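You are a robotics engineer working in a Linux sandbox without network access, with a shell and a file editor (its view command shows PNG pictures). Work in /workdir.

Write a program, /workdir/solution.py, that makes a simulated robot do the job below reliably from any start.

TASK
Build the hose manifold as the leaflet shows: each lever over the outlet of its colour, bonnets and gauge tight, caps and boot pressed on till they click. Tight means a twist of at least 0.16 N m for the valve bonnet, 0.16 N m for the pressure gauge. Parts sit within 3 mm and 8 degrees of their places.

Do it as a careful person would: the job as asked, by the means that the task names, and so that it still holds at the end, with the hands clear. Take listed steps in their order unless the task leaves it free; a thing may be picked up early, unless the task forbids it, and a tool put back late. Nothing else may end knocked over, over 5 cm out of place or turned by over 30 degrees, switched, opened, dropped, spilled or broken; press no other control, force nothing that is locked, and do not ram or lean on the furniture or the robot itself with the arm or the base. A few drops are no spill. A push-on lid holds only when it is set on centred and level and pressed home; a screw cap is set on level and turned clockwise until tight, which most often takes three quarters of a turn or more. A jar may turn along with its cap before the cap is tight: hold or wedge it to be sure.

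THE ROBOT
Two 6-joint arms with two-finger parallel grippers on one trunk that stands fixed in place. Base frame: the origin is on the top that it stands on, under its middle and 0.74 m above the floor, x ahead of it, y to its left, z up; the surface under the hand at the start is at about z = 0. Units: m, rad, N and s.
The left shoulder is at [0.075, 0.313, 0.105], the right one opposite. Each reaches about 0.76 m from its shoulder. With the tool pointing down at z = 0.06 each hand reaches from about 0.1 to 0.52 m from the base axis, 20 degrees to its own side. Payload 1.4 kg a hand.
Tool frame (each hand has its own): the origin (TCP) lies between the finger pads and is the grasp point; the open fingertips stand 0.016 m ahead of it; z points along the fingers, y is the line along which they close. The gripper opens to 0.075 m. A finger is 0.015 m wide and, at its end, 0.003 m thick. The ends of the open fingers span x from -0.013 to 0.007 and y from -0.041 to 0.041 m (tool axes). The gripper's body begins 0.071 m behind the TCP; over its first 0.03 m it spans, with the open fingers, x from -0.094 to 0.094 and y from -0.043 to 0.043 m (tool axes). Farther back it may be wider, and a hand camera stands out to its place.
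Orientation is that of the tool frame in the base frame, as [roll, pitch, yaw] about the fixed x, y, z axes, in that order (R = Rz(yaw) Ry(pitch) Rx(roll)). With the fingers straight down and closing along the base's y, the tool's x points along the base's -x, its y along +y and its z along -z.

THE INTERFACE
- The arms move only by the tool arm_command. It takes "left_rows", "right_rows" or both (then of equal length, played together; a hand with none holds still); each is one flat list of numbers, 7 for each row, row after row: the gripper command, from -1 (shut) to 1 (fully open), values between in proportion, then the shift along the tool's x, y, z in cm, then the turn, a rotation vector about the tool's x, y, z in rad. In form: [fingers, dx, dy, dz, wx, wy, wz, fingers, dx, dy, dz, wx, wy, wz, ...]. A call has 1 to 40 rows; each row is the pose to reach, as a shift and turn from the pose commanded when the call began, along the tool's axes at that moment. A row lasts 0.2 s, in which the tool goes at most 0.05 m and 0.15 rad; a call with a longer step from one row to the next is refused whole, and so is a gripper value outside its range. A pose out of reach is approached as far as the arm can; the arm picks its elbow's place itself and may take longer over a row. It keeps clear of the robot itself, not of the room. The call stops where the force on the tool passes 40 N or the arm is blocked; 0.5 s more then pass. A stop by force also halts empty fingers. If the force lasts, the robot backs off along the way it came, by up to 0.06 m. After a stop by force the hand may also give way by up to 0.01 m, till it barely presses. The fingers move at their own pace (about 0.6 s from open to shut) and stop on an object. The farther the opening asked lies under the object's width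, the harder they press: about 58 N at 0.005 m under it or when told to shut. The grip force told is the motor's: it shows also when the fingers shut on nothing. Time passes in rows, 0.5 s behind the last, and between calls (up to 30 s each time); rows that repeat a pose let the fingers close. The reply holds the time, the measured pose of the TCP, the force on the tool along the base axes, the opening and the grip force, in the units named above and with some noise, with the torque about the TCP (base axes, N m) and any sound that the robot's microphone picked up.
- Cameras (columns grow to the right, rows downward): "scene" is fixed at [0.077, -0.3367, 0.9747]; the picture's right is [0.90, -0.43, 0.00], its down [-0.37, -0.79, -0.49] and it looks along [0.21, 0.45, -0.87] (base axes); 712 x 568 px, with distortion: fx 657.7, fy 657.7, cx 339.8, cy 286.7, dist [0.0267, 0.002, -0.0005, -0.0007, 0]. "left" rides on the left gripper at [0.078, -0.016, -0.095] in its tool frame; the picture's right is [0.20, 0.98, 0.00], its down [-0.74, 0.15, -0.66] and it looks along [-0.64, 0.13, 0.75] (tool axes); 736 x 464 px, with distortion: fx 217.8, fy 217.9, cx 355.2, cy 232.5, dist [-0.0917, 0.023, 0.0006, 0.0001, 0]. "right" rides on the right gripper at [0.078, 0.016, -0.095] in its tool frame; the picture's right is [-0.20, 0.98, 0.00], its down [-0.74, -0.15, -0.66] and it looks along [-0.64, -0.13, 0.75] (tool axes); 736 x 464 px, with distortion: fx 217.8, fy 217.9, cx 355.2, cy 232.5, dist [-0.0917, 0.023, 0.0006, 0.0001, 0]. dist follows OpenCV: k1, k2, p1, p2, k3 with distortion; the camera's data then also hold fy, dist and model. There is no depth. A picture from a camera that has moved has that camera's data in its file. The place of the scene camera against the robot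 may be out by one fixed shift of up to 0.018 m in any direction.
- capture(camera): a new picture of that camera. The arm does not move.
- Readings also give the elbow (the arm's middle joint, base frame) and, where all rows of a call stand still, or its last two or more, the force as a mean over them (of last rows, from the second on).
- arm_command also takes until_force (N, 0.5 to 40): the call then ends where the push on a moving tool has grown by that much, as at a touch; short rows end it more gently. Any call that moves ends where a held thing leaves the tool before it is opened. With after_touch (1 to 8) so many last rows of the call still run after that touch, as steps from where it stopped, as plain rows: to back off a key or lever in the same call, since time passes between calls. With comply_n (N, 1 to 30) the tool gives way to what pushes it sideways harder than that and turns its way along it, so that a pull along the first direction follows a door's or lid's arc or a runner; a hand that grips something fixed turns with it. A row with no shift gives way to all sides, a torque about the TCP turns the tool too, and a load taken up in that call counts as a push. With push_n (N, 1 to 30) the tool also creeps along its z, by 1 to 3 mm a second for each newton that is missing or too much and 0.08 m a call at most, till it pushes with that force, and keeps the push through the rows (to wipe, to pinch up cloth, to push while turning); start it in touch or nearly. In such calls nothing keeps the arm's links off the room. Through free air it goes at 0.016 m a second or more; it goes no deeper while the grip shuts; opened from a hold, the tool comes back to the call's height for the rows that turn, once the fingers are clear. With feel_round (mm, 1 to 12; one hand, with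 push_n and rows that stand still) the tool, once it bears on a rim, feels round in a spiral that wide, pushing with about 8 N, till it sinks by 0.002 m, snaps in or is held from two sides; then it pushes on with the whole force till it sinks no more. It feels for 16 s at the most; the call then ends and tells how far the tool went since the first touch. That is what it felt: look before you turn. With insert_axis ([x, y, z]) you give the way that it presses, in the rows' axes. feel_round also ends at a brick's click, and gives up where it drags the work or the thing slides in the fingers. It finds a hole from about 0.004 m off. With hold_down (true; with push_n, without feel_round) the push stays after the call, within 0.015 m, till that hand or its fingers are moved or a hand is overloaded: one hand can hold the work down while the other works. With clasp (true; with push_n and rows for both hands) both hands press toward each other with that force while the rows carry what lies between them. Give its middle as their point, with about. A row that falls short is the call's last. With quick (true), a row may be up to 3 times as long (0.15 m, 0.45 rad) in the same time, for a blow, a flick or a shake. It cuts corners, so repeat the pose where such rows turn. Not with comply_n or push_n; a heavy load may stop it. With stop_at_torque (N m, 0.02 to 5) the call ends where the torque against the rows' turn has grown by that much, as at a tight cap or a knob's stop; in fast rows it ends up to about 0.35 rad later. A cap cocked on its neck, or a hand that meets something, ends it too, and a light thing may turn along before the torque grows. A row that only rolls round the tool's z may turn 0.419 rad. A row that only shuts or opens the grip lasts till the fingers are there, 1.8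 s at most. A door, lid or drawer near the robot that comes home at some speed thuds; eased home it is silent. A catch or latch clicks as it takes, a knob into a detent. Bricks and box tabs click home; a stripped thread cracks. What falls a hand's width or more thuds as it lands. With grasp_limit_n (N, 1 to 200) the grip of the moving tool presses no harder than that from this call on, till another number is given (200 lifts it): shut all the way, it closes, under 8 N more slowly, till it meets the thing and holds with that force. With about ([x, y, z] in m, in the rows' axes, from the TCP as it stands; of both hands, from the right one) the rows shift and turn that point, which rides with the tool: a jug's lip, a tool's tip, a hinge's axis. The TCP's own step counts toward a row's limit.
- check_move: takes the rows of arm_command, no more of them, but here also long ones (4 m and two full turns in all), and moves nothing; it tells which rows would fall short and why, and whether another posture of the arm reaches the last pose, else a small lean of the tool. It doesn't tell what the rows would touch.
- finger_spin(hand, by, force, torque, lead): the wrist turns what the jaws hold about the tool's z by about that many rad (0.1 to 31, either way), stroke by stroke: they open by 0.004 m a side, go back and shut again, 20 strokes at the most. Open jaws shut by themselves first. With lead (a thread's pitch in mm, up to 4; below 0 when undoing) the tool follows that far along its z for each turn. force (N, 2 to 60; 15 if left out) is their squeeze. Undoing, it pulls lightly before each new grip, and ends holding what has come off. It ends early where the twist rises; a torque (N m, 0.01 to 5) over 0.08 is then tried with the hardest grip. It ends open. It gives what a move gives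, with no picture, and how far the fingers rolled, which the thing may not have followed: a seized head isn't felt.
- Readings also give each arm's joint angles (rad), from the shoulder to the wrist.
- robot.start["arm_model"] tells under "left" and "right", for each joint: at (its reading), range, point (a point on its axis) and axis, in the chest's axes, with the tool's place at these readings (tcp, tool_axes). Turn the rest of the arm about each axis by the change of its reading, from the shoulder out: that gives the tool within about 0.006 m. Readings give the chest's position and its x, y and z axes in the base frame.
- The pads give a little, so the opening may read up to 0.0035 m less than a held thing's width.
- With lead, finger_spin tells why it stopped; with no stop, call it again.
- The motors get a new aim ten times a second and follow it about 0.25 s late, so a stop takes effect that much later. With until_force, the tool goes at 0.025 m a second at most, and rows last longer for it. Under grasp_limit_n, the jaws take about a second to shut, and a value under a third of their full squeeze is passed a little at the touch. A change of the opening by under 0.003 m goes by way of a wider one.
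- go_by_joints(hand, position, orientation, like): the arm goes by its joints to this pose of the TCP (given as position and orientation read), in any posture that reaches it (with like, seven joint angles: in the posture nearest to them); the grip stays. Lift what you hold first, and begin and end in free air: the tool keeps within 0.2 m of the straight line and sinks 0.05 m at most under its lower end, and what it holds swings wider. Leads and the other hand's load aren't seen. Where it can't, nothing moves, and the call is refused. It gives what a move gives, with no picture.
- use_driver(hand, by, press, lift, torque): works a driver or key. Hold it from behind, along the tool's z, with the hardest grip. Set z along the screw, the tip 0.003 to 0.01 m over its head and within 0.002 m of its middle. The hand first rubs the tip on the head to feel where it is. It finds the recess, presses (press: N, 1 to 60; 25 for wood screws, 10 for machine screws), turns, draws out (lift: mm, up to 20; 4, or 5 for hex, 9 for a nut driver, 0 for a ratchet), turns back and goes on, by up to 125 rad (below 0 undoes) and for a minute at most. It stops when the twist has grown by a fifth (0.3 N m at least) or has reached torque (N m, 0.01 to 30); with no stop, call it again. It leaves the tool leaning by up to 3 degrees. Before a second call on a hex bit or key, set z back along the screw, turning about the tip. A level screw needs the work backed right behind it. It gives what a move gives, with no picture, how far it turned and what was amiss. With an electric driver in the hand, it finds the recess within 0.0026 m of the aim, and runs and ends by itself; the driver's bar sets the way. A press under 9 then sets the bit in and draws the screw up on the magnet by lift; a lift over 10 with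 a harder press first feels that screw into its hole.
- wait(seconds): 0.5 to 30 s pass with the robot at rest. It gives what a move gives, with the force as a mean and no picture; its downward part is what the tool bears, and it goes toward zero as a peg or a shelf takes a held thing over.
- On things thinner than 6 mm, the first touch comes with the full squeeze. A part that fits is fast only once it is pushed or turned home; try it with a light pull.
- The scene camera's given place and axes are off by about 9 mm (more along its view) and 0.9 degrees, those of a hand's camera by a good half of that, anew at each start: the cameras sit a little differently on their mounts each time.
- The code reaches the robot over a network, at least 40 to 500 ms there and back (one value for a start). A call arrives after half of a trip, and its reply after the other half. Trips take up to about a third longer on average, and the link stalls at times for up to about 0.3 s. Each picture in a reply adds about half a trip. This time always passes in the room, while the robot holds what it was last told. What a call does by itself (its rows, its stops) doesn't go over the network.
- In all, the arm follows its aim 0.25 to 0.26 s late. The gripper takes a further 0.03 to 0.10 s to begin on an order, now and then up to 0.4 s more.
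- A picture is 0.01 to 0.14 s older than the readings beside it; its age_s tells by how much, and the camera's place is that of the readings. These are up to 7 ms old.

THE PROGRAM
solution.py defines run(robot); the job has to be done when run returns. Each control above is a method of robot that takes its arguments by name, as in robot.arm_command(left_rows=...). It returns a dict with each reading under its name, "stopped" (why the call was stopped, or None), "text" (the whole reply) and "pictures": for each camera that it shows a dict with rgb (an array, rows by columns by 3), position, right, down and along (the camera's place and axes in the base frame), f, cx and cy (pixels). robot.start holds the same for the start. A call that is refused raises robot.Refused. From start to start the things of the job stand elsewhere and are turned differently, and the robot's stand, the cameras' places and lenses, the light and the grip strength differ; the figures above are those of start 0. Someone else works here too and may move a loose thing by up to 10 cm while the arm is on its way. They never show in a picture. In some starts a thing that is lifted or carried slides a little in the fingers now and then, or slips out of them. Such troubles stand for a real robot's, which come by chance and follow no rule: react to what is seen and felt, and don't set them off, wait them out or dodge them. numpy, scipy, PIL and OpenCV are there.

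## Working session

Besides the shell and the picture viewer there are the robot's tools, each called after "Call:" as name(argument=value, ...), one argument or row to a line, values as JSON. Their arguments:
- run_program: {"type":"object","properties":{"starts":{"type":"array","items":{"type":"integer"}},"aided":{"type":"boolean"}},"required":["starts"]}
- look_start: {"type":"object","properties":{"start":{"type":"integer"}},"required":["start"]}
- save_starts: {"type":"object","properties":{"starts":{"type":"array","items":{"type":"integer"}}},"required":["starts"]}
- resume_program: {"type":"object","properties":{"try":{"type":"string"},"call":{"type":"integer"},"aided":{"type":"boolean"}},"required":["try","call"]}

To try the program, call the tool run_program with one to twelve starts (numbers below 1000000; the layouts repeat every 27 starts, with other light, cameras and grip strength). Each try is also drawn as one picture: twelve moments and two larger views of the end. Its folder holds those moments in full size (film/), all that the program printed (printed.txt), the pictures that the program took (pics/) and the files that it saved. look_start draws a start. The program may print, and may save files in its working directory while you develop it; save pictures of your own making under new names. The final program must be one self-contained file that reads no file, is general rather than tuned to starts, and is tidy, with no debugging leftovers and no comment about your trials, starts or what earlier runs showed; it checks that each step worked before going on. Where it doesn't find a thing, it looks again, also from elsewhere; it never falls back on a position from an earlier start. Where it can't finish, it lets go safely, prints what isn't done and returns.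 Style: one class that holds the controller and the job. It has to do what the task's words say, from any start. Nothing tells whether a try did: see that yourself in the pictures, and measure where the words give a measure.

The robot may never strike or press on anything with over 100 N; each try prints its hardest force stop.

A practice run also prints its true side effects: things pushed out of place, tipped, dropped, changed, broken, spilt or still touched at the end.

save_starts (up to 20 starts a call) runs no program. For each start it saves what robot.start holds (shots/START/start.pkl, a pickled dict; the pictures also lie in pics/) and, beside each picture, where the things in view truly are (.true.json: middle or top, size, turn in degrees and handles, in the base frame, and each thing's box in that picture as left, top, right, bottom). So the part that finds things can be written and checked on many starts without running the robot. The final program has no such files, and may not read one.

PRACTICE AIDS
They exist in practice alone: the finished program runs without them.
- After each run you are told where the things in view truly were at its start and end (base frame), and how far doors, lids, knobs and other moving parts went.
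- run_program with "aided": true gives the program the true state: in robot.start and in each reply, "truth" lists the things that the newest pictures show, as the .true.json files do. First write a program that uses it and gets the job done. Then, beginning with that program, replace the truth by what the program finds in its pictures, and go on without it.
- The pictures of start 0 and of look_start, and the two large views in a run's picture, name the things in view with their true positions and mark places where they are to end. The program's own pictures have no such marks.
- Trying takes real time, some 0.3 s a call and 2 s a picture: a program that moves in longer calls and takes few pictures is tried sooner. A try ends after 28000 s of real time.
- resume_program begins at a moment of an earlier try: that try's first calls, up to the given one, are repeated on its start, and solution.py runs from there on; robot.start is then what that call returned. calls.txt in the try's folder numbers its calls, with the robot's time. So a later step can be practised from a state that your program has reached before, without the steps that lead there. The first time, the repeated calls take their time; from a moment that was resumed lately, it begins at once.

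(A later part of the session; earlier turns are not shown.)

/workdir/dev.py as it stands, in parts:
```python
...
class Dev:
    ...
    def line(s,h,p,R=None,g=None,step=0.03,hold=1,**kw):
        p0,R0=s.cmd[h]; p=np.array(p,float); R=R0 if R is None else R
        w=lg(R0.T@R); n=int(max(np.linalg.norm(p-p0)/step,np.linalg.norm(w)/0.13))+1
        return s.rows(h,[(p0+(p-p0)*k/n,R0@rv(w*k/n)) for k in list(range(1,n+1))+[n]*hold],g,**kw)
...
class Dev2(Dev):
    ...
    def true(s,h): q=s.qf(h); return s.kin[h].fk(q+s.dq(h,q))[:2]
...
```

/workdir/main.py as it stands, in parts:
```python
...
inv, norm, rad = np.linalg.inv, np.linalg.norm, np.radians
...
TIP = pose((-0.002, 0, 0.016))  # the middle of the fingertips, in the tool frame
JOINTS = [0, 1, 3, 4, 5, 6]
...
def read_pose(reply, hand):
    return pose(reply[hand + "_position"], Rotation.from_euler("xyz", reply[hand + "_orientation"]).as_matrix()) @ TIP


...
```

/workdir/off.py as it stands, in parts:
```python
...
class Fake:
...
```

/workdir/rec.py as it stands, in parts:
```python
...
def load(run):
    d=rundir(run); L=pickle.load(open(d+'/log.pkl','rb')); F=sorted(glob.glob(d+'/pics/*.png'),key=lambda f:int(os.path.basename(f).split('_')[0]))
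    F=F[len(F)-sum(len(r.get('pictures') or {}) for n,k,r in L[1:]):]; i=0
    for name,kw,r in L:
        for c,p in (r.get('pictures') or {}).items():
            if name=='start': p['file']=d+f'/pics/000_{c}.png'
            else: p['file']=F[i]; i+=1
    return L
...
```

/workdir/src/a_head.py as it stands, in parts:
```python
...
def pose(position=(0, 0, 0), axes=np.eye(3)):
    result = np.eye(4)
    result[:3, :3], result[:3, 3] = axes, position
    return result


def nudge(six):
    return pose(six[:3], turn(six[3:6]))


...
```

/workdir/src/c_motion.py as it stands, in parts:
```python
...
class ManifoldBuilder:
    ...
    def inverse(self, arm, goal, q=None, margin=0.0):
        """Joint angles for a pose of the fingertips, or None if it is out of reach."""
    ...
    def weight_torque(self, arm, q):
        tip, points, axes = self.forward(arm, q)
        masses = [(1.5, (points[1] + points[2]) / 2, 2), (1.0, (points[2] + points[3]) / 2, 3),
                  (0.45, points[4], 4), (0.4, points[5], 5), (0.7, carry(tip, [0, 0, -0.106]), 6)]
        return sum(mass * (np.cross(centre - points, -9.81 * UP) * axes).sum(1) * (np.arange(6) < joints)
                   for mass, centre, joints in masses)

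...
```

```bash
cd /workdir && cat src/d_see.py
```

```text
    # ---------------------------------------------------------------- seeing

    def camera_at(self, arm, q, errors):
        bend = errors[:6] + errors[12:] * self.weight_torque(arm, q)
        return self.forward(arm, q + bend)[0] @ arm.mount @ nudge(errors[6:12])

    def look(self, arm):
        picture = self.robot.capture(camera=arm.name)["pictures"][arm.name]
        q = self.inverse(arm, camera_pose(picture) @ inv(arm.mount), arm.q)
        arm.q = arm.q if q is None else q
        image = cv2.GaussianBlur(np.asarray(picture["rgb"], np.float32), (0, 0), 0.6)
        view = Record(arm=arm, q=arm.q, pose=self.camera_at(arm, arm.q, arm.errors), image=image,
                      focal=np.array([picture["f"], picture["fy"]]), centre=np.array([picture["cx"], picture["cy"]]),
                      distortion=picture["dist"], varied=None)
        shown = np.zeros(image.shape[:2], np.uint8)
        shown[3:350, 3:-3] = 1
        for side in (1, -1):
            finger = [(x, side * (arm.width / 2 + y), z) for x, y, z in FINGER * MM]
            pixels = to_pixels(view, carry(inv(arm.mount @ nudge(arm.errors[6:12])), finger))
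            hull = cv2.convexHull(np.round(pixels).astype(np.int32))
            cv2.fillConvexPoly(shown, hull, 0)
            cv2.polylines(shown, [hull], True, 0, 4 if arm.errors.any() else 16)
        view.open = shown > 0
        if arm.grey is None:
            arm.grey = self.table_colour(view)
        view.colours = colours_of(image, arm.grey)
        return view

    def table_colour(self, view):
        spots = np.stack(np.meshgrid(np.arange(0.15, 0.56, 0.01), np.arange(-0.2, 0.6, 0.01), [0]), -1).reshape(-1, 3)
        spots = spots[carry(inv(view.pose), spots)[:, 2] > 0.1]
        pixels = project(view, spots)
        colours = value_at(view.image, pixels[value_at(view.open, pixels)])
        colours = colours[(colours.max(1) < 245) & (colours.min(1) > 40)]
        return np.median(colours / colours.mean(1, keepdims=True), axis=0)

    def spot(self, view, kinds, slack, near=None):
        """The things of these kinds that a picture shows; slack is how far the camera's height may be off."""
        found = []
        for colour in {main_solid(kind).colour for kind in kinds}:
            mask = ((view.colours == colour) & view.open).astype(np.uint8)
            for contour in cv2.findContours(mask, cv2.RETR_EXTERNAL, cv2.CHAIN_APPROX_NONE)[0]:
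                hull = cv2.convexHull(contour)
                if cv2.contourArea(hull) < 25:
                    continue
                sightings = [self.sight(view, kind, frame, slack) for kind in SHAPES if main_solid(kind).colour == colour
                             for frame in self.guesses(view, kind, hull, near)]
                best = max(filter(None, sightings), key=lambda s: s.score, default=None)
                if best and best.kind in kinds:
                    found.append(best)
        return found

    def guesses(self, view, kind, hull, near):
        """The ways in which a thing could rest so as to show as this patch of colour."""
        moments, eye, main = cv2.moments(hull), view.pose[:3, 3], main_solid(kind)
        pixel = np.array([moments["m10"], moments["m01"]]) / moments["m00"]
        for rest, headings in RESTS.get(kind, STANDING):
            middle = carry(rest, middle_of(kind))
            place = on_level(view, pixel, middle[2])[0]
            if norm(place - eye) > 0.58 or (near is not None and norm((place - near)[:2]) > 0.15):
                continue
            ranked = []
            for heading in headings:
                frame = upright(place, heading) @ pose(-middle) @ rest
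                if main.colour == WHITE and frame[:3, 2] @ unit(eye - place) < 0.2:
                    continue
                shape = placed([Record(**{**vars(main), "edges": "T" if main.colour == WHITE else "TB"})], frame)
                model = cv2.convexHull(project(view, edges_of(shape, eye, 0.005)[0]).astype(np.float32))
                common, area = cv2.intersectConvexConvex(model, hull.astype(np.float32))[0], cv2.contourArea(model)
                ranked.append((common / (area + moments["m00"] - common), frame))
            yield from (frame for overlap, frame in sorted(ranked, key=lambda r: -r[0])[:2] if overlap > 0.5)

    def sight(self, view, kind, frame, slack, search=3):
        """Fits one thing near frame; None if it isn't there."""
        solids = SHAPES[kind][:2] if kind == "plug" else SHAPES[kind]
        turns = 0.2 if frame[2, 2] < 0.95 or not solids[0].round else 0
        frame, edges = fit(view, solids, frame, [0.01, 0.01, slack, 3 * slack, 3 * slack, turns], search,
                           pivot=middle_of(kind))
        colour, shown = colour_match(view, solids, frame) if edges > 0.35 else (0, 0)
        if colour < 0.35 or shown < 0.7:
            return None
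        middle = carry(frame, middle_of(kind))
        return Record(kind=kind, view=view, frame=frame, pixel=project(view, middle), jacobian=None,
                      score=edges * min(colour + 0.2, 1), distance=norm(middle - view.pose[:3, 3]))

    def resting_frame(self, sighting):
        """Where a sighted thing rests, given that it rests on the table."""
        kind, frame = sighting.kind, sighting.frame
        rest = min((rest for rest, _ in RESTS.get(kind, STANDING)), key=lambda r: abs(r[2, 2] - frame[2, 2]))
        middle = carry(rest, middle_of(kind))
        heading = bearing((frame @ inv(rest))[:3, 0])
        return upright(on_level(sighting.view, sighting.pixel, middle[2])[0], heading) @ pose(-middle) @ rest

    def gather(self, sightings, gate):
        """Groups sightings into things."""
        things = []
        for sighting in sorted(sightings, key=lambda s: s.distance / s.score):
            frame = self.resting_frame(sighting)
            middle = carry(frame, middle_of(sighting.kind))
            same = [t for t in things if t.kind == sighting.kind and abs(t.middle[2] - middle[2]) < 1e-3
                    and all(s.view is not sighting.view for s in t.sightings)]
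            thing = min(same, key=lambda t: norm(t.middle - middle), default=None)
            if thing and norm(thing.middle - middle) < gate * (sighting.distance / 0.3) ** 1.5:
                thing.sightings.append(sighting)
            else:
                things.append(Record(kind=sighting.kind, frame=frame, middle=middle, sightings=[sighting]))
        return things

    def fingertip_pixels(self, views):
        """Where the tips of the open fingers show; they are what stays dark in all pictures."""
        light = np.percentile([view.image.mean(2) for view in views], 70, axis=0).astype(np.float32)
        arm, tips = views[0].arm, []
        for x, y in np.round(to_pixels(views[0], carry(inv(arm.mount), OPEN_TIPS))).astype(int):
            patch = cv2.resize(light[y - 28:y + 36, x - 28:x + 28], None, fx=4, fy=4, interpolation=cv2.INTER_CUBIC)
            dark = patch < (np.percentile(patch, 5) + np.median(patch[:100])) / 2
            labels = cv2.connectedComponents(dark.astype(np.uint8))[1]
            rows, columns = np.nonzero(labels == np.bincount(labels[-1], labels[-1] > 0).argmax())
            tips.append([(columns[rows < rows.min() + 10].mean() - 1.5) / 4 + x - 28, rows.min() / 4 - 0.5 + y - 28])
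        return np.array(tips)

    def calibrate(self, marks, tolerance, rounds=3):
        """Finds the errors of the joints and camera mounts that make all sightings of each mark agree."""
        marks = [mark for mark in marks if len(mark.sightings) > 1]
        size = 36 + 2 * len(marks)
        for _ in range(rounds):
            normal, pull = np.eye(size) * 10, np.zeros(size)

            def add(columns, jacobian, miss, weight):
                normal[np.ix_(columns, columns)] += weight * jacobian.T @ jacobian
                pull[columns] += weight * jacobian.T @ miss

            for index, mark in enumerate(marks):
                for s in mark.sightings:
                    if s.jacobian is None:
                        points = [carry(inv(s.view.pose), mark.middle + 1e-5 * e) for e in np.eye(3)[[0, 1]]]
                        pixels = to_pixels(s.view, np.array([carry(v, mark.middle) for v in self.varied(s.view)] + points))
                        s.jacobian = (pixels - project(s.view, mark.middle)).T / 1e-5
                    columns = np.r_[np.arange(18) + 18 * (s.view.arm is self.right), 36 + 2 * index + np.arange(2)]
                    miss, noise = s.pixel - project(s.view, mark.middle), np.hypot(0.6, 0.12 / s.distance)
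                    add(columns, s.jacobian, miss, (s.score / noise) ** 2 / (1 + (norm(miss) / noise / tolerance) ** 2))
            for index, arm in enumerate(self.arms):
                view, columns = next(v for v in self.shots if v.arm is arm), np.arange(18) + 18 * index
                tips = [to_pixels(view, carry(inv(arm.mount @ nudge(arm.errors[6:12] + 1e-5 * e)), OPEN_TIPS)).ravel()
                        for e in np.eye(7)[:, 1:]]
                add(columns[6:12], (np.array(tips[1:]) - tips[0]).T / 1e-5, arm.tip_pixels.ravel() - tips[0], 3.0)
                add(columns, np.diag(1 / ERROR_SIZES), -arm.errors / ERROR_SIZES, 1.0)
            step = np.linalg.solve(normal, pull)
            for index, arm in enumerate(self.arms):
                arm.errors = arm.errors + step[18 * index:18 * index + 18]
            for mark, shift in zip(marks, step[36:].reshape(-1, 2)):
                mark.middle, mark.frame = mark.middle + [*shift, 0], moved(mark.frame, [*shift, 0])
            for view in self.shots:
                view.pose = self.camera_at(view.arm, view.q, view.arm.errors)

    def varied(self, view):
        """The base frame as the camera sees it, with each error of the arm changed a little."""
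        if view.varied is None or view.varied[0] is not view.pose:
            view.varied = view.pose, [inv(self.camera_at(view.arm, view.q, view.arm.errors + 1e-5 * e)) for e in np.eye(18)]
        return view.varied[1]

    def map_table(self, views):
        """Calibrates the arms from these pictures and lists the things in them, the surest first."""
        self.shots += views
        sightings = [s for view in views for s in self.spot(view, SHAPES, 0.012) if s.score > 0.45]
        for gate, tolerance, distance in ((0.03, 12, 0.36), (0.02, 5, 0.45), (0.01, 2.5, 0.6)):
            self.calibrate(self.gather([s for s in sightings if s.distance < distance], gate), tolerance)
        sightings = [s for view in views for s in self.spot(view, SHAPES, 0.002) if s.score > 0.4]
        things = self.gather(sightings, 0.006)
        self.calibrate(things, 1.5)
        for thing in things:
            thing.support = sum(s.score ** 2 for s in thing.sightings)
        return sorted(things, key=lambda t: -t.support)

    def refresh(self, view):
        """Sights the known things in a new picture and calibrates further; returns those that it showed."""
        seen = []
        for thing in self.things:
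            from_camera = carry(inv(view.pose), thing.middle)
            if norm(from_camera) > 0.33 or unit(from_camera)[2] < 0.55:
                continue
            sighting = self.sight(view, thing.kind, thing.frame, 0.002, search=6)
            if sighting and sighting.score > 0.45 and norm((self.resting_frame(sighting) - thing.frame)[:3, 3]) < 0.007:
                thing.sightings.append(sighting)
                seen.append(thing)
        if seen:
            self.shots.append(view)
            self.calibrate(self.marks, 1.5, rounds=2)
        return seen
```

```bash
cd /workdir && cat src/e_job.py && cat solution.py rec.py sh.py off.py
```

```text
    # ---------------------------------------------------------------- the survey

    def survey(self):
        views = []
        for arm in self.arms:
            self.take_command(arm, arm.q)
            heading = bearing(self.tip(arm)[:3, 3] - arm.base)
            self.glide(arm, hand_pose(arm.base + polar(heading, 0.3) + UP * 0.17, heading, rad(14)), 0.03)
        for arm in (self.right, self.left):
            for heading, reach, height, tilt, roll in LOOKOUTS[arm.name]:
                goal = hand_pose(arm.base + polar(rad(heading), reach) + UP * height, rad(heading), rad(tilt))
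                q = self.joints_for(arm, goal @ upright((0, 0, 0), -rad(roll)))
                self.drive(arm, [q, q])
                views.append(self.look(arm))
            arm.tip_pixels = self.fingertip_pixels([view for view in views if view.arm is arm])
        found = self.map_table(views)
        for kind in SHAPES:
            self.things += [t for t in found if t.kind == kind][:3 if kind in TRIPLE else 1]
        self.marks = list(self.things)

    def fly(self, arm, goal, opening=None, height=0.15):
        start = self.tip(arm)
        over = [pose([*end[:2, 3], max(height, end[2, 3])], end[:3, :3]) for end in (start, goal)]
        poses = self.polar_path(arm, start, over[0]) + self.polar_path(arm, *over) + self.polar_path(arm, over[1], goal)
        path, q = [], arm.q
        for goal in poses:
            for _ in range(12):
                found = self.joints_for(arm, goal, q)
                if found is not None:
                    break
                goal = pose(goal[:3, 3], turn(polar(bearing(goal[:3, 3] - arm.base) - np.pi / 2, rad(3))) @ goal[:3, :3])
            else:
                raise Trouble("a place is out of reach")
            q = found
            path.append(q)
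        self.follow(arm, path, opening, rest=2)

    def pick(self, arm, thing, yaw, tilt):
        kind = thing.kind.split()[-1]
        width, height = GRIPS[kind]

        def grasp(above=0.0):
            return hand_pose(carry(thing.frame, (0, 0, height)) + UP * above, yaw, tilt)

        top = max(s.high for s in SHAPES[thing.kind])
        for above in (0.085, 0.025):
            if above > 0.05:
                self.fly(arm, grasp(above), min(width + 0.028, 0.075))
            else:
                self.glide(arm, grasp(above), rest=2)
            view = self.look(arm)
            seen = any(t is thing for t in self.refresh(view))
            self.say("  pick look", seen, thing.frame[:3, 3], "tip miss", self.tip(arm)[:3, 3] - grasp(above)[:3, 3]) #D
            if seen:
                frame = self.resting_frame(thing.sightings[-1])
                self.say("    local", frame[:3, 3] - thing.frame[:3, 3], "depth z", thing.sightings[-1].frame[2, 3]) #D
        self.things = [t for t in self.things if t is not thing]
        thing = Record(kind=thing.kind, frame=frame)
        self.glide(arm, grasp(0.001), 0.01)
        self.steer(arm, grasp()[:3, 3], 0.0012, height_tolerance=0.001, tries=4)
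        self.say("  at grasp", self.tip(arm)[:3, 3] - grasp()[:3, 3]) #D
        in_hand = inv(self.tip(arm)) @ thing.frame
        self.set_jaws(arm, 0)
        in_hand[1, 3] = 0
        self.held = Record(kind=thing.kind, frame=in_hand, width=arm.width)
        self.glide(arm, moved(self.tip(arm), UP * 0.03), rest=2)
        self.say("  width", arm.width, in_hand[:3, 3]) #D
        self.see_held(self.look(arm), depth=0.001)

    def see_held(self, view, depth=0.0, blockers=(), level=None):
        """Fits the held thing anew. Its distance from the camera shows badly, so that changes only by about depth."""
        tip = self.tip(view.arm)
        frame, solids = tip @ self.held.frame, SHAPES[self.held.kind]
        ray = unit(frame[:3, 3] - view.pose[:3, 3])
        across = unit(np.cross(ray, UP))
        axes = np.c_[across, np.cross(ray, across), ray]
        frame, score = fit(view, solids, frame, [0.001, 0.001, depth, 0.02, 0.02, 0.03 * ("lever" in self.held.kind)], 4,
                           blockers, axes=axes)
        self.say("    held %.2f" % score, (inv(tip) @ frame)[:3, 3], "axis", frame[:2, 2]) #D
        self.show(view, solids, frame, blockers) #D
        if score > 0.4:
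            self.held.frame = inv(tip) @ frame
        return score

    def aim_at(self, arm, target, level=None):
        """Looks at the held thing and at its place. With level, the thing is known to bear on that height."""
        view = self.look(arm)
        self.see_held(view, blockers=placed(target.solids, target.frame))
        held = self.tip(arm) @ self.held.frame
        frame, score = fit(view, target.solids, target.frame, [0.002, 0.002, 0, *target.play], 5,
                           placed(SHAPES[self.held.kind], held), pivot=target.pivot)
        self.show(view, target.solids, frame, placed(SHAPES[self.held.kind], held)) #D
        if score > 0.4:
            target.frame = frame
        if level is not None:
            ray = held[:3, 3] - view.pose[:3, 3]
            self.say("    depth fix %.1f" % (1000 * (level - held[2, 3]))) #D
            held = moved(held, ray * np.clip(level - held[2, 3], -0.003, 0.003) / ray[2])
            self.held.frame = inv(self.tip(arm)) @ held
        self.say("    target %.2f" % score, frame[:3, 3], frame[:2, 2], "miss", carry(inv(target.frame), held[:3, 3])) #D

    def held_foot(self, arm):
        return carry(self.tip(arm), self.held.frame[:3, 3])

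    def enter(self, arm, target, level, through=0.003, tolerance=0.0004):
        """Works the held thing's foot down past an edge at the height level, peck by peck."""
        ahead = polar(bearing(-self.tip(arm)[:3, 0]))
        for attempt, (along, across) in enumerate(SEARCH):
            if attempt in (0, 1, 5):
                self.aim_at(arm, target)
            goal = target.frame[:3, 3] * [1, 1, 0] + UP * level + (along * ahead + across * np.cross(UP, ahead)) * MM
            if self.held_foot(arm)[2] < level + 0.001:
                self.dip(arm, self.held_foot(arm)[2] - level - 0.004)
            jacobian = self.jacobian(arm, arm.q, self.held_foot(arm))
            goal = goal + jacobian[:3, 1] / jacobian[2, 1] * 0.004
            calls = len(self.robot.log) #D
            self.steer(arm, goal, tolerance, self.held.frame[:3, 3])
            self.say("   hover", (along, across), self.held_foot(arm) - goal, "calls", len(self.robot.log) - calls) #D
            self.dip(arm, self.held_foot(arm)[2] - level + through + 0.005, rows=4)
            self.say("   peck", self.held_foot(arm) - target.frame[:3, 3] * [1, 1, 0] - UP * level, "lag", arm.aim - arm.q) #D
            if self.held_foot(arm)[2] < level - through:
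                return True
        return False

    def grip_pose(self, foot, yaw):
        """The hand's pose that holds the held thing upright with its foot there."""
        down = self.held.frame[:3, 2]
        return hand_pose(foot, yaw, 0) @ pose((0, 0, 0), turn(unit(np.cross(down, -UP)) * np.arccos(-down[2]))) @ pose(-self.held.frame[:3, 3])
import sys; sys.path.insert(0,'/workdir')
from main import *
import rec
def run(robot):
    b=rec.start(robot,('24','boot')); a=b.left
    try:
        az=lambda p:bearing(p-a.base); T=rad(24); S=np.array([0.4368,0.2568,0.0])
        b.glide(a,moved(b.tip(a),UP*0.04))
        r=b.right; b.fly(r,hand_pose(r.base+polar(rad(-45),0.25)+UP*0.15,rad(-45),rad(10)))
        b.say([(t.kind,t.frame[:3,3].round(3).tolist(),round(np.degrees(bearing(t.frame[:3,0])))) for t in b.things if 'lever' in t.kind or t.kind in('collar','cap')])
        th=min([t for t in b.things if t.kind=='collar'],key=lambda t:norm(t.middle-a.base))
        b.pick(a,th,az(th.middle),T); b.truth('collar')
        b.fly(a,b.grip_pose(S+UP*0.132,az(S)),height=0.17)
        t=Record(solids=placed(SHAPES['plug'][1:],upright(UP*0.016,rad(-4)))+placed(SHAPES['bonnet'],upright(UP*0.0625)),frame=upright(S),play=(0,0,0),pivot=(0,0,0.08))
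        b.aim_at(a,t)
        for lev in (0.111,0.090):
            b.glide(a,b.grip_pose(t.frame[:3,3]+UP*(lev+0.006),az(S)),0.005,free=False)
            ok=b.enter(a,t,lev); b.say('entered',ok); b.aim_at(a,t); b.truth('collar')
        b.set_jaws(a,0.04); b.glide(a,moved(b.tip(a),UP*0.05)); b.look(a); b.truth('collar'); b.t=t; b.keep('collar')
        th=[t for t in b.things if t.kind=='green lever'][0]
        b.fly(a,hand_pose(th.frame[:3,3]+UP*0.08,az(th.middle),T),0.075,height=0.17); v=b.look(a); b.show(v,SHAPES[th.kind],th.frame); b.truth('lever')
    finally: rec.finish(b)
import pickle,numpy as np,cv2,glob,os,sys,time
np.set_printoptions(precision=4,suppress=True,linewidth=200)
class Rec:
    """Proxy that logs every call (pictures without pixels)."""
    def __init__(s,robot): s.r=robot; s.start=robot.start; s.Refused=robot.Refused; s.log=[('start',{},s.strip(robot.start))]
    def strip(s,r): return {k:({c:{a:b for a,b in p.items() if a!='rgb'} for c,p in v.items()} if k=='pictures' else v) for k,v in r.items()}
    def __getattr__(s,name):
        def f(**kw):
            r=getattr(s.r,name)(**kw); s.log.append((name,kw,s.strip(r))); return r
        return f
    def save(s): pickle.dump(s.log,open('log.pkl','wb'))
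def rundir(run):
    """'-' = newest, '12.5' = call 12 start 5, '-.5' = newest call, start 5"""
    run=str(run); n,_,k=run.partition('.')
    if n=='-': n=sorted(glob.glob('/workdir/runs/*'))[-1].split('/')[-1][:3]
    return sorted(glob.glob(f'/workdir/runs/{int(n):03d}_*'+(f'start{k}' if k else '')))[0]
def load(run):
    d=rundir(run); L=pickle.load(open(d+'/log.pkl','rb')); F=sorted(glob.glob(d+'/pics/*.png'),key=lambda f:int(os.path.basename(f).split('_')[0]))
    F=F[len(F)-sum(len(r.get('pictures') or {}) for n,k,r in L[1:]):]; i=0
    for name,kw,r in L:
        for c,p in (r.get('pictures') or {}).items():
            if name=='start': p['file']=d+f'/pics/000_{c}.png'
            else: p['file']=F[i]; i+=1
    return L
def pixels(p):
    if 'rgb' not in p: p['rgb']=np.ascontiguousarray(cv2.imread(p['file'])[...,::-1])
    return p
def mont(ims,out='/workdir/v/a.png',cols=2,labels=None,scale=1):
    ims=[cv2.resize(np.ascontiguousarray(i[...,::-1]),None,fx=scale,fy=scale,interpolation=cv2.INTER_CUBIC if scale>1 else cv2.INTER_AREA) for i in ims]
    H=max(i.shape[0] for i in ims);W=max(i.shape[1] for i in ims)
    ims=[cv2.copyMakeBorder(i,0,H-i.shape[0],0,W-i.shape[1],0) for i in ims]
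    for k,i in enumerate(ims): cv2.putText(i,str(labels[k] if labels else k),(4,14),0,0.45,(0,255,255),1)
    ims+=[ims[0]*0]*(-len(ims)%cols)
    cv2.imwrite(out,np.vstack([np.hstack(ims[k:k+cols]) for k in range(0,len(ims),cols)]))
def devclass(Base):
    import main
    class D(Base):
        def say(s,*a):
            f=lambda x: '['+' '.join('%.1f'%(1000*k) for k in x)+']' if isinstance(x,np.ndarray) else '%.4g'%x if isinstance(x,float) else str(x)
            print(len(s.robot.log)+s.__dict__.get('base',0)-1,*map(f,a),file=OUT,flush=True)
        def show(s,view,solids,frame,blockers=()):
            SHOW.append((len(s.robot.log)-1,main.outline(view,solids,frame,blockers)[1].astype(np.float32)))
        def keep(s,tag):
            for v in s.shots: v.image=v.colours=v.open=None
            d={k:v for k,v in s.__dict__.items() if k!='robot'}; d['base']=len(s.robot.log)+s.__dict__.get('base',0)-1
            pickle.dump(d,open(f'state_{tag}.pkl','wb')); s.say('== checkpoint',tag)
        def truth(s,name):
            T=[t for t in s.robot.log[-1][2].get('truth') or [] if name in t['name']]; p=s.tip(s.left)[:3,3]
            if T: t=min(T,key=lambda t:np.linalg.norm(t['centre']-p)); s.say('    TRUTH',name,t['centre'],t.get('yaw'),t.get('tilt'),t['foot_top_z'])
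    return D
SHOW=[]; OUT=None
def start(robot,state=None):
    global OUT
    import main
    OUT=open('out.txt','w'); robot=Rec(robot); D=devclass(main.ManifoldBuilder)
    if state is None: return D(robot)
    b=D.__new__(D); b.__dict__.update(pickle.load(open(rundir(state[0])+f'/state_{state[1]}.pkl','rb'))); b.robot=robot; robot.log[0][1]['base']=b.base; return b
def finish(b):
    b.robot.save(); pickle.dump(SHOW,open('show.pkl','wb'))
"""sh.py RUN 'expr over capture numbers (default all with overlays)' [half] [cols] [full]"""
from rec import *
L=load(sys.argv[1]); S=pickle.load(open(rundir(sys.argv[1])+'/show.pkl','rb')); C=[i for i,x in enumerate(L) if x[0]=='capture']
base=L[0][1].get('base',0); A=sorted({i+base for i,_ in S}); CC=[c+base for c in C]
K=eval(sys.argv[2]) if len(sys.argv)>2 else A; h=int(sys.argv[3]) if len(sys.argv)>3 else 70; cols=int(sys.argv[4]) if len(sys.argv)>4 else 5; ims=[]
K=[min(C,key=lambda c:abs(c+base-k)) for k in K]
for i in K:
    im=pixels(list(L[i][2]['pictures'].values())[0])['rgb']; P=[p for j,p in S if j==i and len(p)]
    if h==0: x=y=0; sc=1400/cols/736
    else:
        c=(P[0].max(0)+P[0].min(0))/2 if P else (360,195); x=int(np.clip(c[0]-h,0,736-2*h)); y=int(np.clip(c[1]-h,0,464-2*h)); im=im[y:y+2*h,x:x+2*h]; sc=700/cols/h
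    im=cv2.resize(im,None,fx=sc,fy=sc,interpolation=cv2.INTER_CUBIC)
    for k,px in enumerate(P):
        for p in px: cv2.circle(im,tuple(int(k) for k in np.round(((p-[x,y]+.5)*sc-.5)*16)),6,[(255,0,255),(0,255,255),(0,255,0)][k%3],-1,cv2.LINE_AA,4)
    ims.append(im)
mont(ims,cols=cols,labels=[k+base for k in K])
from main import *
from rec import *
class Fake:
    def __init__(s,L): s.L=L; s.start=L[0][2]; s.i=0
    def capture(s,camera): r=s.L[s.i][2]; pixels(r['pictures'][camera]); return r
def builder(run):
    L=load(run); b=ManifoldBuilder(Fake(L)); b.L=L; b.say=b.show=lambda *a:0; return b
def view(b,i):
    name,kw,r=b.L[i]; a=b.left if kw['camera']=='left' else b.right
    m=next(x[2] for x in b.L[i::-1] if 'left_width' in x[2]); a.aim=np.array(m[a.name+'_joint angles'])[JOINTS]; b.note(a,m)
    b.robot.i=i; v=b.look(a); v.i=i; v.truth=r.get('truth'); return v
def caps(b): return [i for i,x in enumerate(b.L) if x[0]=='capture']
def draw(v,items,sc=1,roi=None,mask=False):
    im=v.image.copy()
    if mask: im[~v.open]=im[~v.open]*0.5+[0,60,60]
    if roi is not None:
        x,y,w,h=[int(k) for k in roi]; x=int(np.clip(x,0,736-w));y=int(np.clip(y,0,464-h)); im=im[y:y+h,x:x+w]
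    else: x=y=0
    im=cv2.resize(im,None,fx=sc,fy=sc,interpolation=cv2.INTER_CUBIC).clip(0,255).astype(np.uint8)
    for it in items:
        px=outline(v,it[0],it[1],it[3] if len(it)>3 else ())[1]
        for p in px: cv2.circle(im,tuple(int(k) for k in np.round(((p-[x,y]+.5)*sc-.5)*16)),8,(255,0,255) if len(it)<4 else (0,255,255),-1,cv2.LINE_AA,4)
        if len(it)>2 and it[2] and len(px): cv2.putText(im,it[2],tuple(int(k) for k in ((px.max(0)-[x,y])*sc)),0,0.4,(0,0,255),1)
    return im
PAL=np.array([(128,128,128),(255,0,0),(220,170,0),(0,200,0),(0,0,255),(0,0,0),(255,255,255)],np.uint8)
def resumed(run,state):
    L=load(run); b=ManifoldBuilder.__new__(ManifoldBuilder); b.__dict__.update(pickle.load(open(rundir(state[0])+f'/state_{state[1]}.pkl','rb')))
    b.robot=Fake(L); b.L=L; b.say=b.show=lambda *a:0; return b
```

View /workdir/start0/pics/000_scene.png

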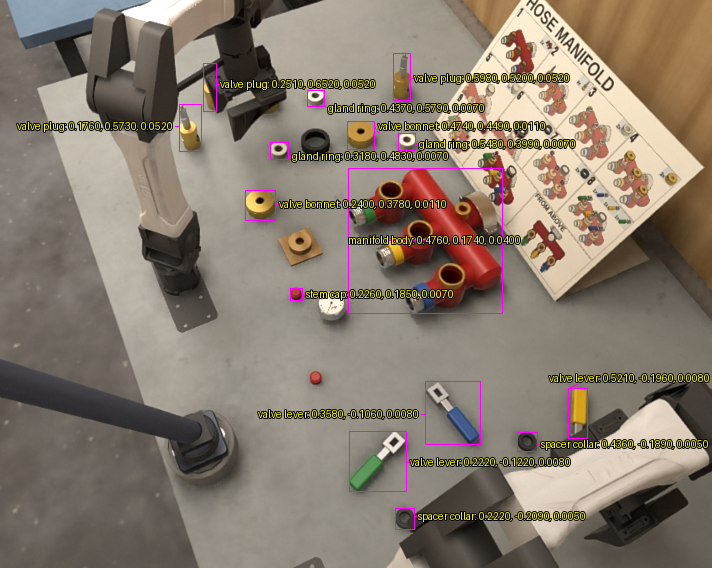

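```bash
cd /workdir && ls runs | tail -30; ls v shots | head -80; cat t1.py; cat runs/025*/out.txt | head -30; ls runs/025*/; cat runs/025*/printed.txt | tail -30
```

```text
007_start0
008_start0
009_start0
010_start0
011_start0
012_start0
012_start1
012_start10
012_start11
012_start15
012_start19
012_start2
012_start3
012_start4
012_start5
012_start6
012_start7
013_start0
014_start0
015_start0
016_start0
017_start0
018_start0
019_start0
020_start0
021_start0
022_start0
023_start0
024_start0
025_start0
shots:
0
1
10
11
12
13
14
15
16
17
18
19
2
20
21
22
23
24
25
26
27
28
29
3
30
4
5
6
7
8
9

v:
a.png
b.png
body0.png
leaf0.png
m0.png
m12.png
m16.png
m20.png
m24.png
m4.png
m8.png
map12.0.pkl
map12.1.pkl
map12.2.pkl
map12.5.pkl
map12.6.pkl
map12.7.pkl
o1
o14.png
o2
o20.png
o26.png
o8.png
from off import *
NM={'gland ring':'ring','valve bonnet':'bonnet','spacer collar':'collar','stem cap':'cap','valve plug':'plug'}
def survey(run):
    b=builder(run); C=caps(b); view(b,C[15]); view(b,C[2]); V=[view(b,i) for i in C[:22]]
    for a in b.arms: a.tip_pixels=b.fingertip_pixels([v for v in V if v.arm is a])
    return b,V,b.map_table(V)
if __name__=='__main__':
  for run in sys.argv[1:]:
    t=time.time(); b,V,T=survey(run); print(run,'time %.0f'%(time.time()-t),[(np.degrees(a.errors[:6]).round(1).tolist(),(a.errors[6:9]*1000).round(1).tolist()) for a in b.arms])
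    tr={(NM[x['name']],*x['centre'][:2]) for v in V for x in v.truth or [] if x['name'] in NM}
    E=[min((t.middle[:2]-x[1:] for t in T if t.kind==x[0]),key=norm) for x in tr]
    print('  truth err',np.sort(norm(E,axis=1)*1000).round(1)[[0,len(E)//2,-2,-1]],'resid %.2f'%np.median([norm(project(s.view,t.middle)-s.pixel) for t in T if len(t.sightings)>1 for s in t.sightings]))
    print('  ',' | '.join(k[:3]+' '+' '.join('%.1f%s'%(t.support,'L'*int(t.frame[2,2]<.9)) for t in [t for t in T if t.kind==k][:(5 if k in('plug','ring','bonnet','collar','cap','seat') else 2)]) for k in SHAPES))
    for v in V: v.slopes=None
    pickle.dump(([a.errors for a in b.arms],[(t.kind,t.frame,t.support,[(s.view.i,s.frame,s.score,s.distance) for s in t.sightings]) for t in T]),open(f'/workdir/v/map{run}.pkl','wb'))
822 [('collar', [0.424, -0.197, 0.0], 0), ('collar', [0.211, -0.213, 0.0], 0), ('collar', [0.235, -0.273, 0.0], 0), ('green lever', [0.248, -0.115, 0.0], -160), ('yellow lever', [0.484, -0.235, -0.0], 51), ('blue lever', [0.342, -0.076, -0.0], -81), ('cap', [0.221, 0.178, 0.0], 0), ('cap', [0.359, -0.306, 0.0], 0), ('cap', [0.188, 0.026, 0.0], 0)]
824   pick look False [210.7 -213.1 0.0] tip miss [-4.0 2.4 -8.3]
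826   pick look False [210.7 -213.1 0.0] tip miss [-6.0 0.5 -12.3]
calls.txt
film
film.png
log.pkl
out.txt
pics
printed.txt
show.pkl
solution.py
Traceback (most recent call last):
  File "solution.py", line 12, in run
    b.pick(a,th,az(th.middle),T); b.truth('collar')
    ~~~~~~^^^^^^^^^^^^^^^^^^^^^^
  File "/workdir/main.py", line 828, in pick
    thing = Record(kind=thing.kind, frame=frame)
                                          ^^^^^
UnboundLocalError: cannot access local variable 'frame' where it is not associated with a value
```

View /workdir/v/leaf0.png

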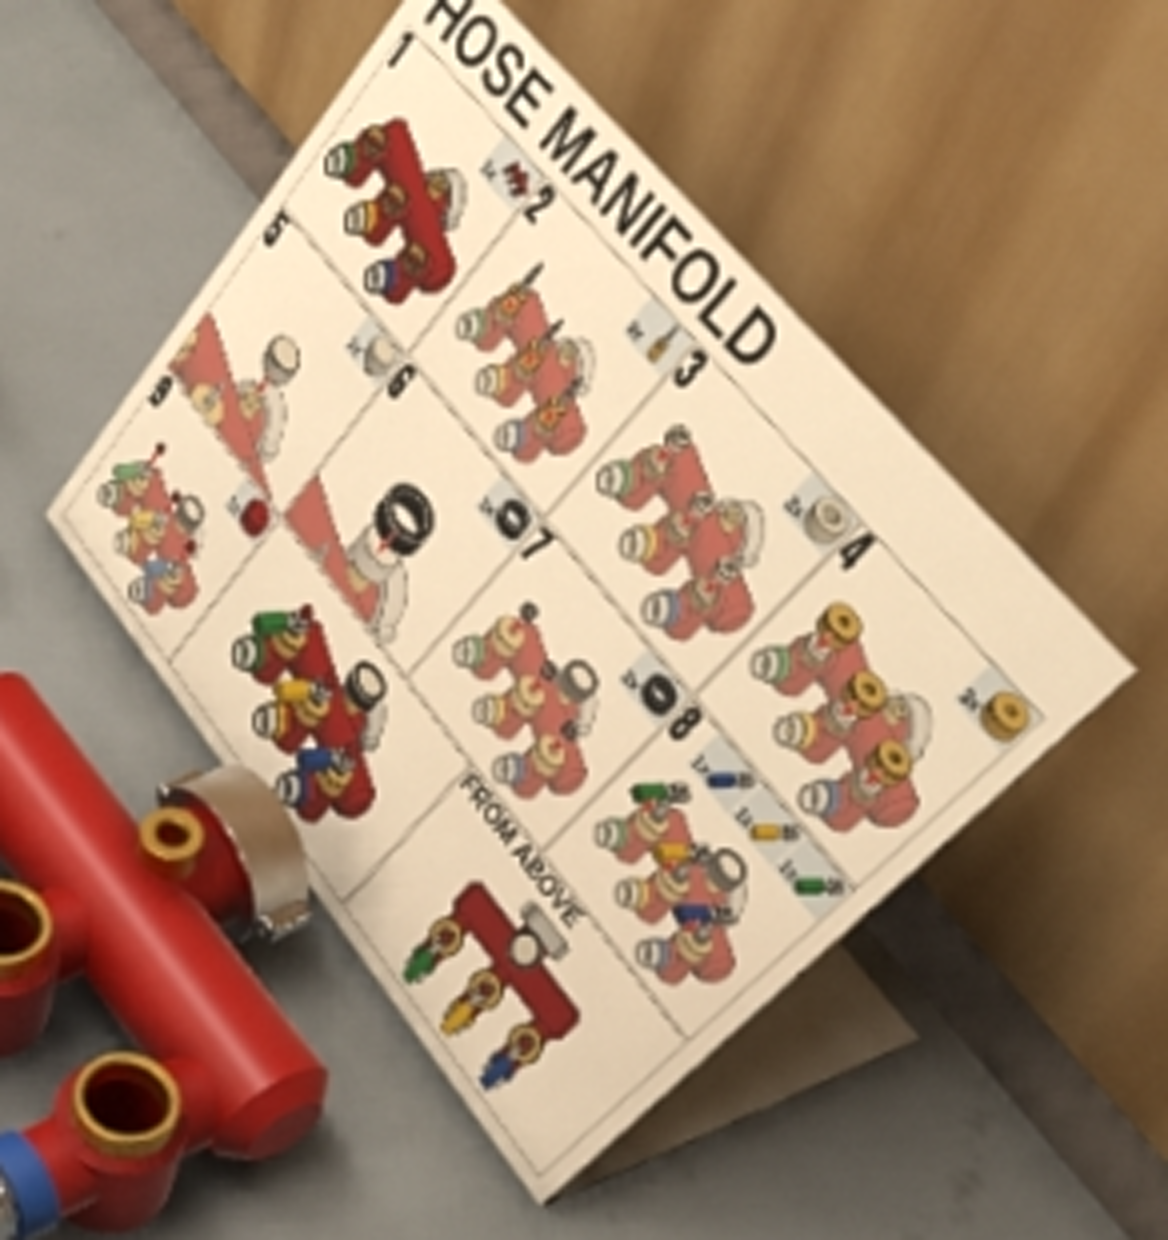

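```bash
cd /workdir && ls shots/0 shots/0/pics; python3 - <<'E'
import json,glob
d=json.load(open(glob.glob('shots/0/pics/*scene*.true.json')[0]))
print(json.dumps(d)[:1500])
E
cat runs/024*/printed.txt | tail -30
```

```text
shots/0:
pics
start.pkl

shots/0/pics:
000_left.json
000_left.png
000_left.true.json
000_right.json
000_right.png
000_right.true.json
000_scene.json
000_scene.png
000_scene.true.json
{"time_s": 0.0, "things": [{"name": "manifold body", "centre": [0.476, 0.174, 0.04], "size": [0.25, 0.208, 0.08], "yaw": -87.0, "tilt": 0, "foot_top_z": [0.0, 0.08], "box": [348, 168, 502, 313]}, {"name": "valve plug", "centre": [0.176, 0.573, 0.052], "size": [0.032, 0.032, 0.104], "yaw": 69.0, "tilt": 0, "foot_top_z": [0.0, 0.104], "box": [179, 104, 201, 151]}, {"name": "gland ring", "centre": [0.437, 0.579, 0.007], "size": [0.032, 0.032, 0.014], "yaw": 124.0, "tilt": 0, "foot_top_z": [0.0, 0.014], "box": [307, 90, 324, 106]}, {"name": "spacer collar", "centre": [0.436, -0.189, 0.005], "size": [0.027, 0.027, 0.009], "yaw": -149.0, "tilt": 0, "foot_top_z": [0.0, 0.009], "box": [517, 432, 537, 451]}, {"name": "valve lever", "centre": [0.222, -0.122, 0.008], "size": [0.023, 0.102, 0.016], "yaw": -69.0, "tilt": 0, "foot_top_z": [0.0, 0.016], "box": [349, 431, 406, 491]}, {"name": "valve plug", "centre": [0.251, 0.652, 0.052], "size": [0.032, 0.032, 0.104], "yaw": -1.0, "tilt": 0, "foot_top_z": [0.0, 0.104], "box": [203, 63, 216, 111]}, {"name": "gland ring", "centre": [0.318, 0.483, 0.007], "size": [0.032, 0.032, 0.014], "yaw": 70.0, "tilt": 0, "foot_top_z": [0.0, 0.014], "box": [270, 142, 288, 159]}, {"name": "spacer collar", "centre": [0.248, -0.268, 0.005], "size": [0.027, 0.027, 0.009], "yaw": -165.0, "tilt": 0, "foot_top_z": [0.0, 0.009]}, {"name": "valve lever", "centre":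 [0.521, -0.196, 0.008], "size": [0.023, 0.102, 0.016], "yaw": 142.0, "tilt": 0, "foot_top_z": [0.0, 0.
```

```bash
cd /workdir && cat > lay.py <<'E'
import json,glob,numpy as np,cv2
def things(k):
    T={}
    for f in glob.glob(f'/workdir/shots/{k}/pics/*.true.json')+glob.glob(f'/workdir/runs/012_start{k}/pics/*.true.json'):
        for t in json.load(open(f))['things']: T[(t['name'],round(t['centre'][0],2),round(t['centre'][1],2))]=t
    return list(T.values())
if __name__=='__main__':
    ims=[]
    for k in range(27):
        im=np.full((200,300,3),255,np.uint8); P=lambda x,y:(int(190-y*220),int(190-x*230))
        for b in (0.3,-0.3):
            cv2.circle(im,P(0.06,b),4,(0,0,0),-1); cv2.circle(im,P(0.06,b),int(.55*225),(200,200,200),1)
        for t in things(k):
            x,y,z=t['centre']; n=t['name']; c={'valve plug':(0,140,255),'gland ring':(200,200,0),'valve bonnet':(0,200,200),'spacer collar':(0,0,0),'stem cap':(0,0,255),'valve lever':(0,160,0)}.get(n,(255,0,255))
            if n in('valve lever','manifold body'):
                a=np.radians(t['yaw']); u=np.array([np.cos(a),np.sin(a)])*t['size'][0]/2; v=np.array([-np.sin(a),np.cos(a)])*t['size'][1]/2
                cv2.polylines(im,[np.array([P(*(np.array([x,y])+i*u+j*v)) for i,j in((1,1),(1,-1),(-1,-1),(-1,1))])],True,c)
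                if n=='manifold body': cv2.line(im,P(x,y),P(*(np.array([x,y])-v)),c)
            else: cv2.circle(im,P(x,y),max(2,int(t['size'][0]*112)),c,-1)
        cv2.putText(im,str(k),(3,14),0,0.5,(0,0,0)); cv2.rectangle(im,(0,0),(299,199),(0,0,0)); ims.append(im)
    ims+=[ims[0]*0]*3
    cv2.imwrite('v/a.png',np.vstack([np.hstack(ims[i:i+5]) for i in range(0,30,5)]))
    print({t['name'] for k in range(27) for t in things(k)})
    print([(k,[ (t['centre'][:2],t['yaw']) for t in things(k) if t['name']=='manifold body'][:1]) for k in range(27)])
E
python3 lay.py
```

```text
{'manifold body', 'valve lever', 'valve plug', 'stem cap', 'valve bonnet', 'gland ring', 'spacer collar'}
[(0, [([0.476, 0.174], -87.0)]), (1, [([0.424, 0.191], -91.0)]), (2, [([0.447, 0.251], -83.0)]), (3, [([0.444, 0.2], -90.0)]), (4, [([0.44, 0.3], -90.0)]), (5, [([0.43, 0.206], -90.0)]), (6, [([0.454, 0.225], 177.0)]), (7, [([0.462, 0.313], -87.0)]), (8, [([0.468, 0.269], -90.0)]), (9, [([0.425, 0.111], -85.0)]), (10, [([0.458, 0.251], 2.0)]), (11, [([0.393, 0.239], -92.0)]), (12, [([0.384, 0.28], -93.0)]), (13, [([0.474, 0.2], -88.0)]), (14, [([0.449, 0.231], -86.0)]), (15, [([0.452, 0.356], -86.0)]), (16, [([0.466, 0.201], -96.0)]), (17, [([0.397, 0.161], -96.0)]), (18, [([0.455, 0.087], -87.0)]), (19, [([0.483, 0.142], -88.0)]), (20, [([0.383, 0.264], -96.0)]), (21, [([0.409, 0.08], -90.0)]), (22, [([0.457, 0.229], -101.0)]), (23, [([0.46, 0.263], -85.0)]), (24, [([0.482, 0.199], -91.0)]), (25, [([0.462, 0.142], -91.0)]), (26, [([0.463, 0.206], -90.0)])]
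```

View /workdir/v/a.png

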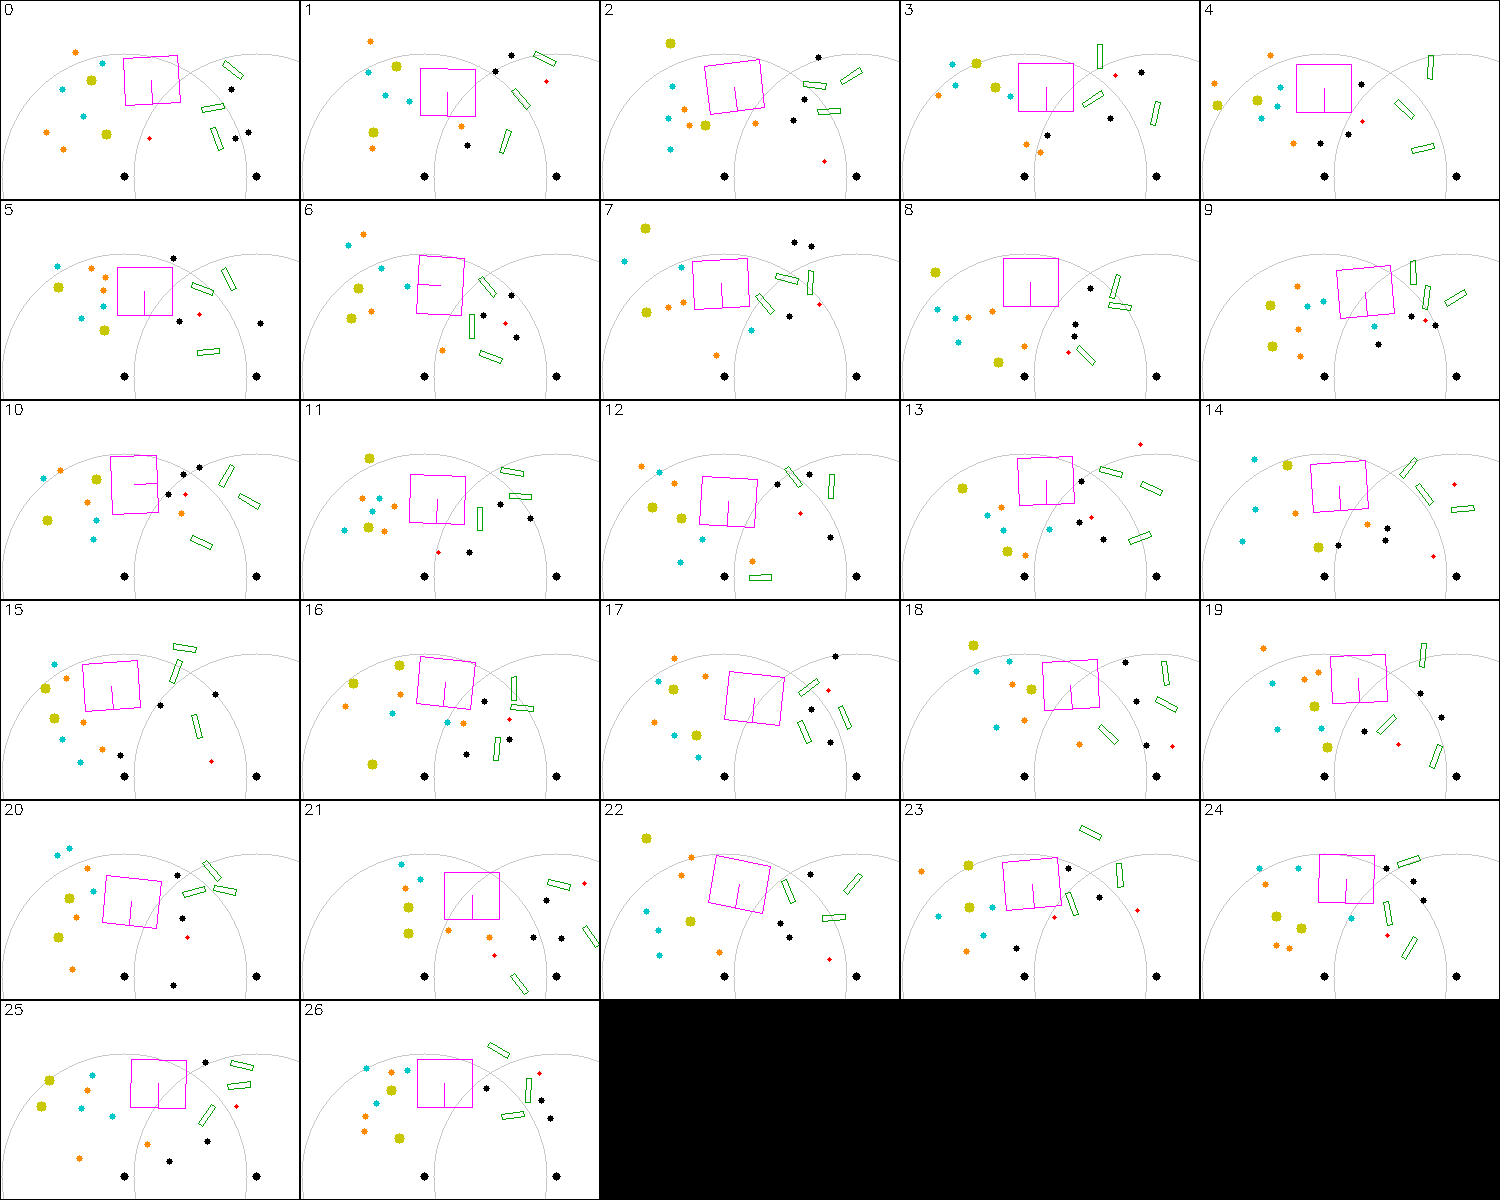

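```bash
cd /workdir && cat > lag.py <<'E'
from off import *
def moves(run):
    L=load(run); b=ManifoldBuilder(Fake(L)); out=[]; cmd={}; Q={a.name:a.q for a in b.arms}
    for name,kw,r in L[1:]:
        if name=='go_by_joints':
            a=getattr(b,kw['hand']); cmd[a.name]=pose(kw['position'],Rotation.from_euler('xyz',kw['orientation']).as_matrix()); Q[a.name]=np.array(r[a.name+'_joint angles'])[JOINTS]
        if name!='arm_command': continue
        for a in b.arms:
            rows=kw.get(a.name+'_rows')
            if rows is None or a.name not in cmd: continue
            R=np.reshape(rows,(-1,7)); q=np.array(r[a.name+'_joint angles'])[JOINTS]
            P=[cmd[a.name]@nudge(np.r_[x[1:4]/100,x[4:]]) for x in R]
            prev=b.inverse(a,cmd[a.name]@TIP,Q[a.name]); cmd[a.name]=P[-1]
            if r['stopped']: cmd[a.name]=read_pose(r,a.name)@inv(TIP); Q[a.name]=q; continue
            aim=b.inverse(a,P[-1]@TIP,q); q2=b.inverse(a,read_pose(r,a.name),q)
            if aim is not None and q2 is not None and prev is not None: out.append((a.side,aim-q2,q2-Q[a.name],b.weight_torque(a,q2),len(R))); q=q2
            Q[a.name]=q
    return out
if __name__=='__main__':
  for k in (0,1,2,3,4,5,6,7,10,11,15,19):
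    M=moves(f'12.{k}'); s=''
    for j in range(6):
        D=[(m[1][j],np.sign(m[2][j]),m[3][j]) for m in M if m[0]==1 and abs(m[2][j])>0.03]; D=np.array(D)
        X=np.c_[D[:,1],D[:,1]*0+1] if j not in(1,2) else np.c_[D[:,1],D[:,1]*(abs(D[:,2])-abs(D[:,2]).mean()),D[:,2]]
        c=np.linalg.lstsq(X,D[:,0],rcond=None)[0]; s+=' |%s %.1f'%((c*1000).round(1),1000*(D[:,0]-X@c).std())
    print(k,len(M),s)
  print(np.mean([abs(m[3]) for m in M],0),np.max([abs(m[3]) for m in M],0))
E
python3 lag.py
```

```text
Traceback (most recent call last):
  File "/workdir/lag.py", line 24, in <module>
    X=np.c_[D[:,1],D[:,1]*0+1] if j not in(1,2) else np.c_[D[:,1],D[:,1]*(abs(D[:,2])-abs(D[:,2]).mean()),D[:,2]]
            ~^^^^^
IndexError: too many indices for array: array is 1-dimensional, but 2 were indexed
```

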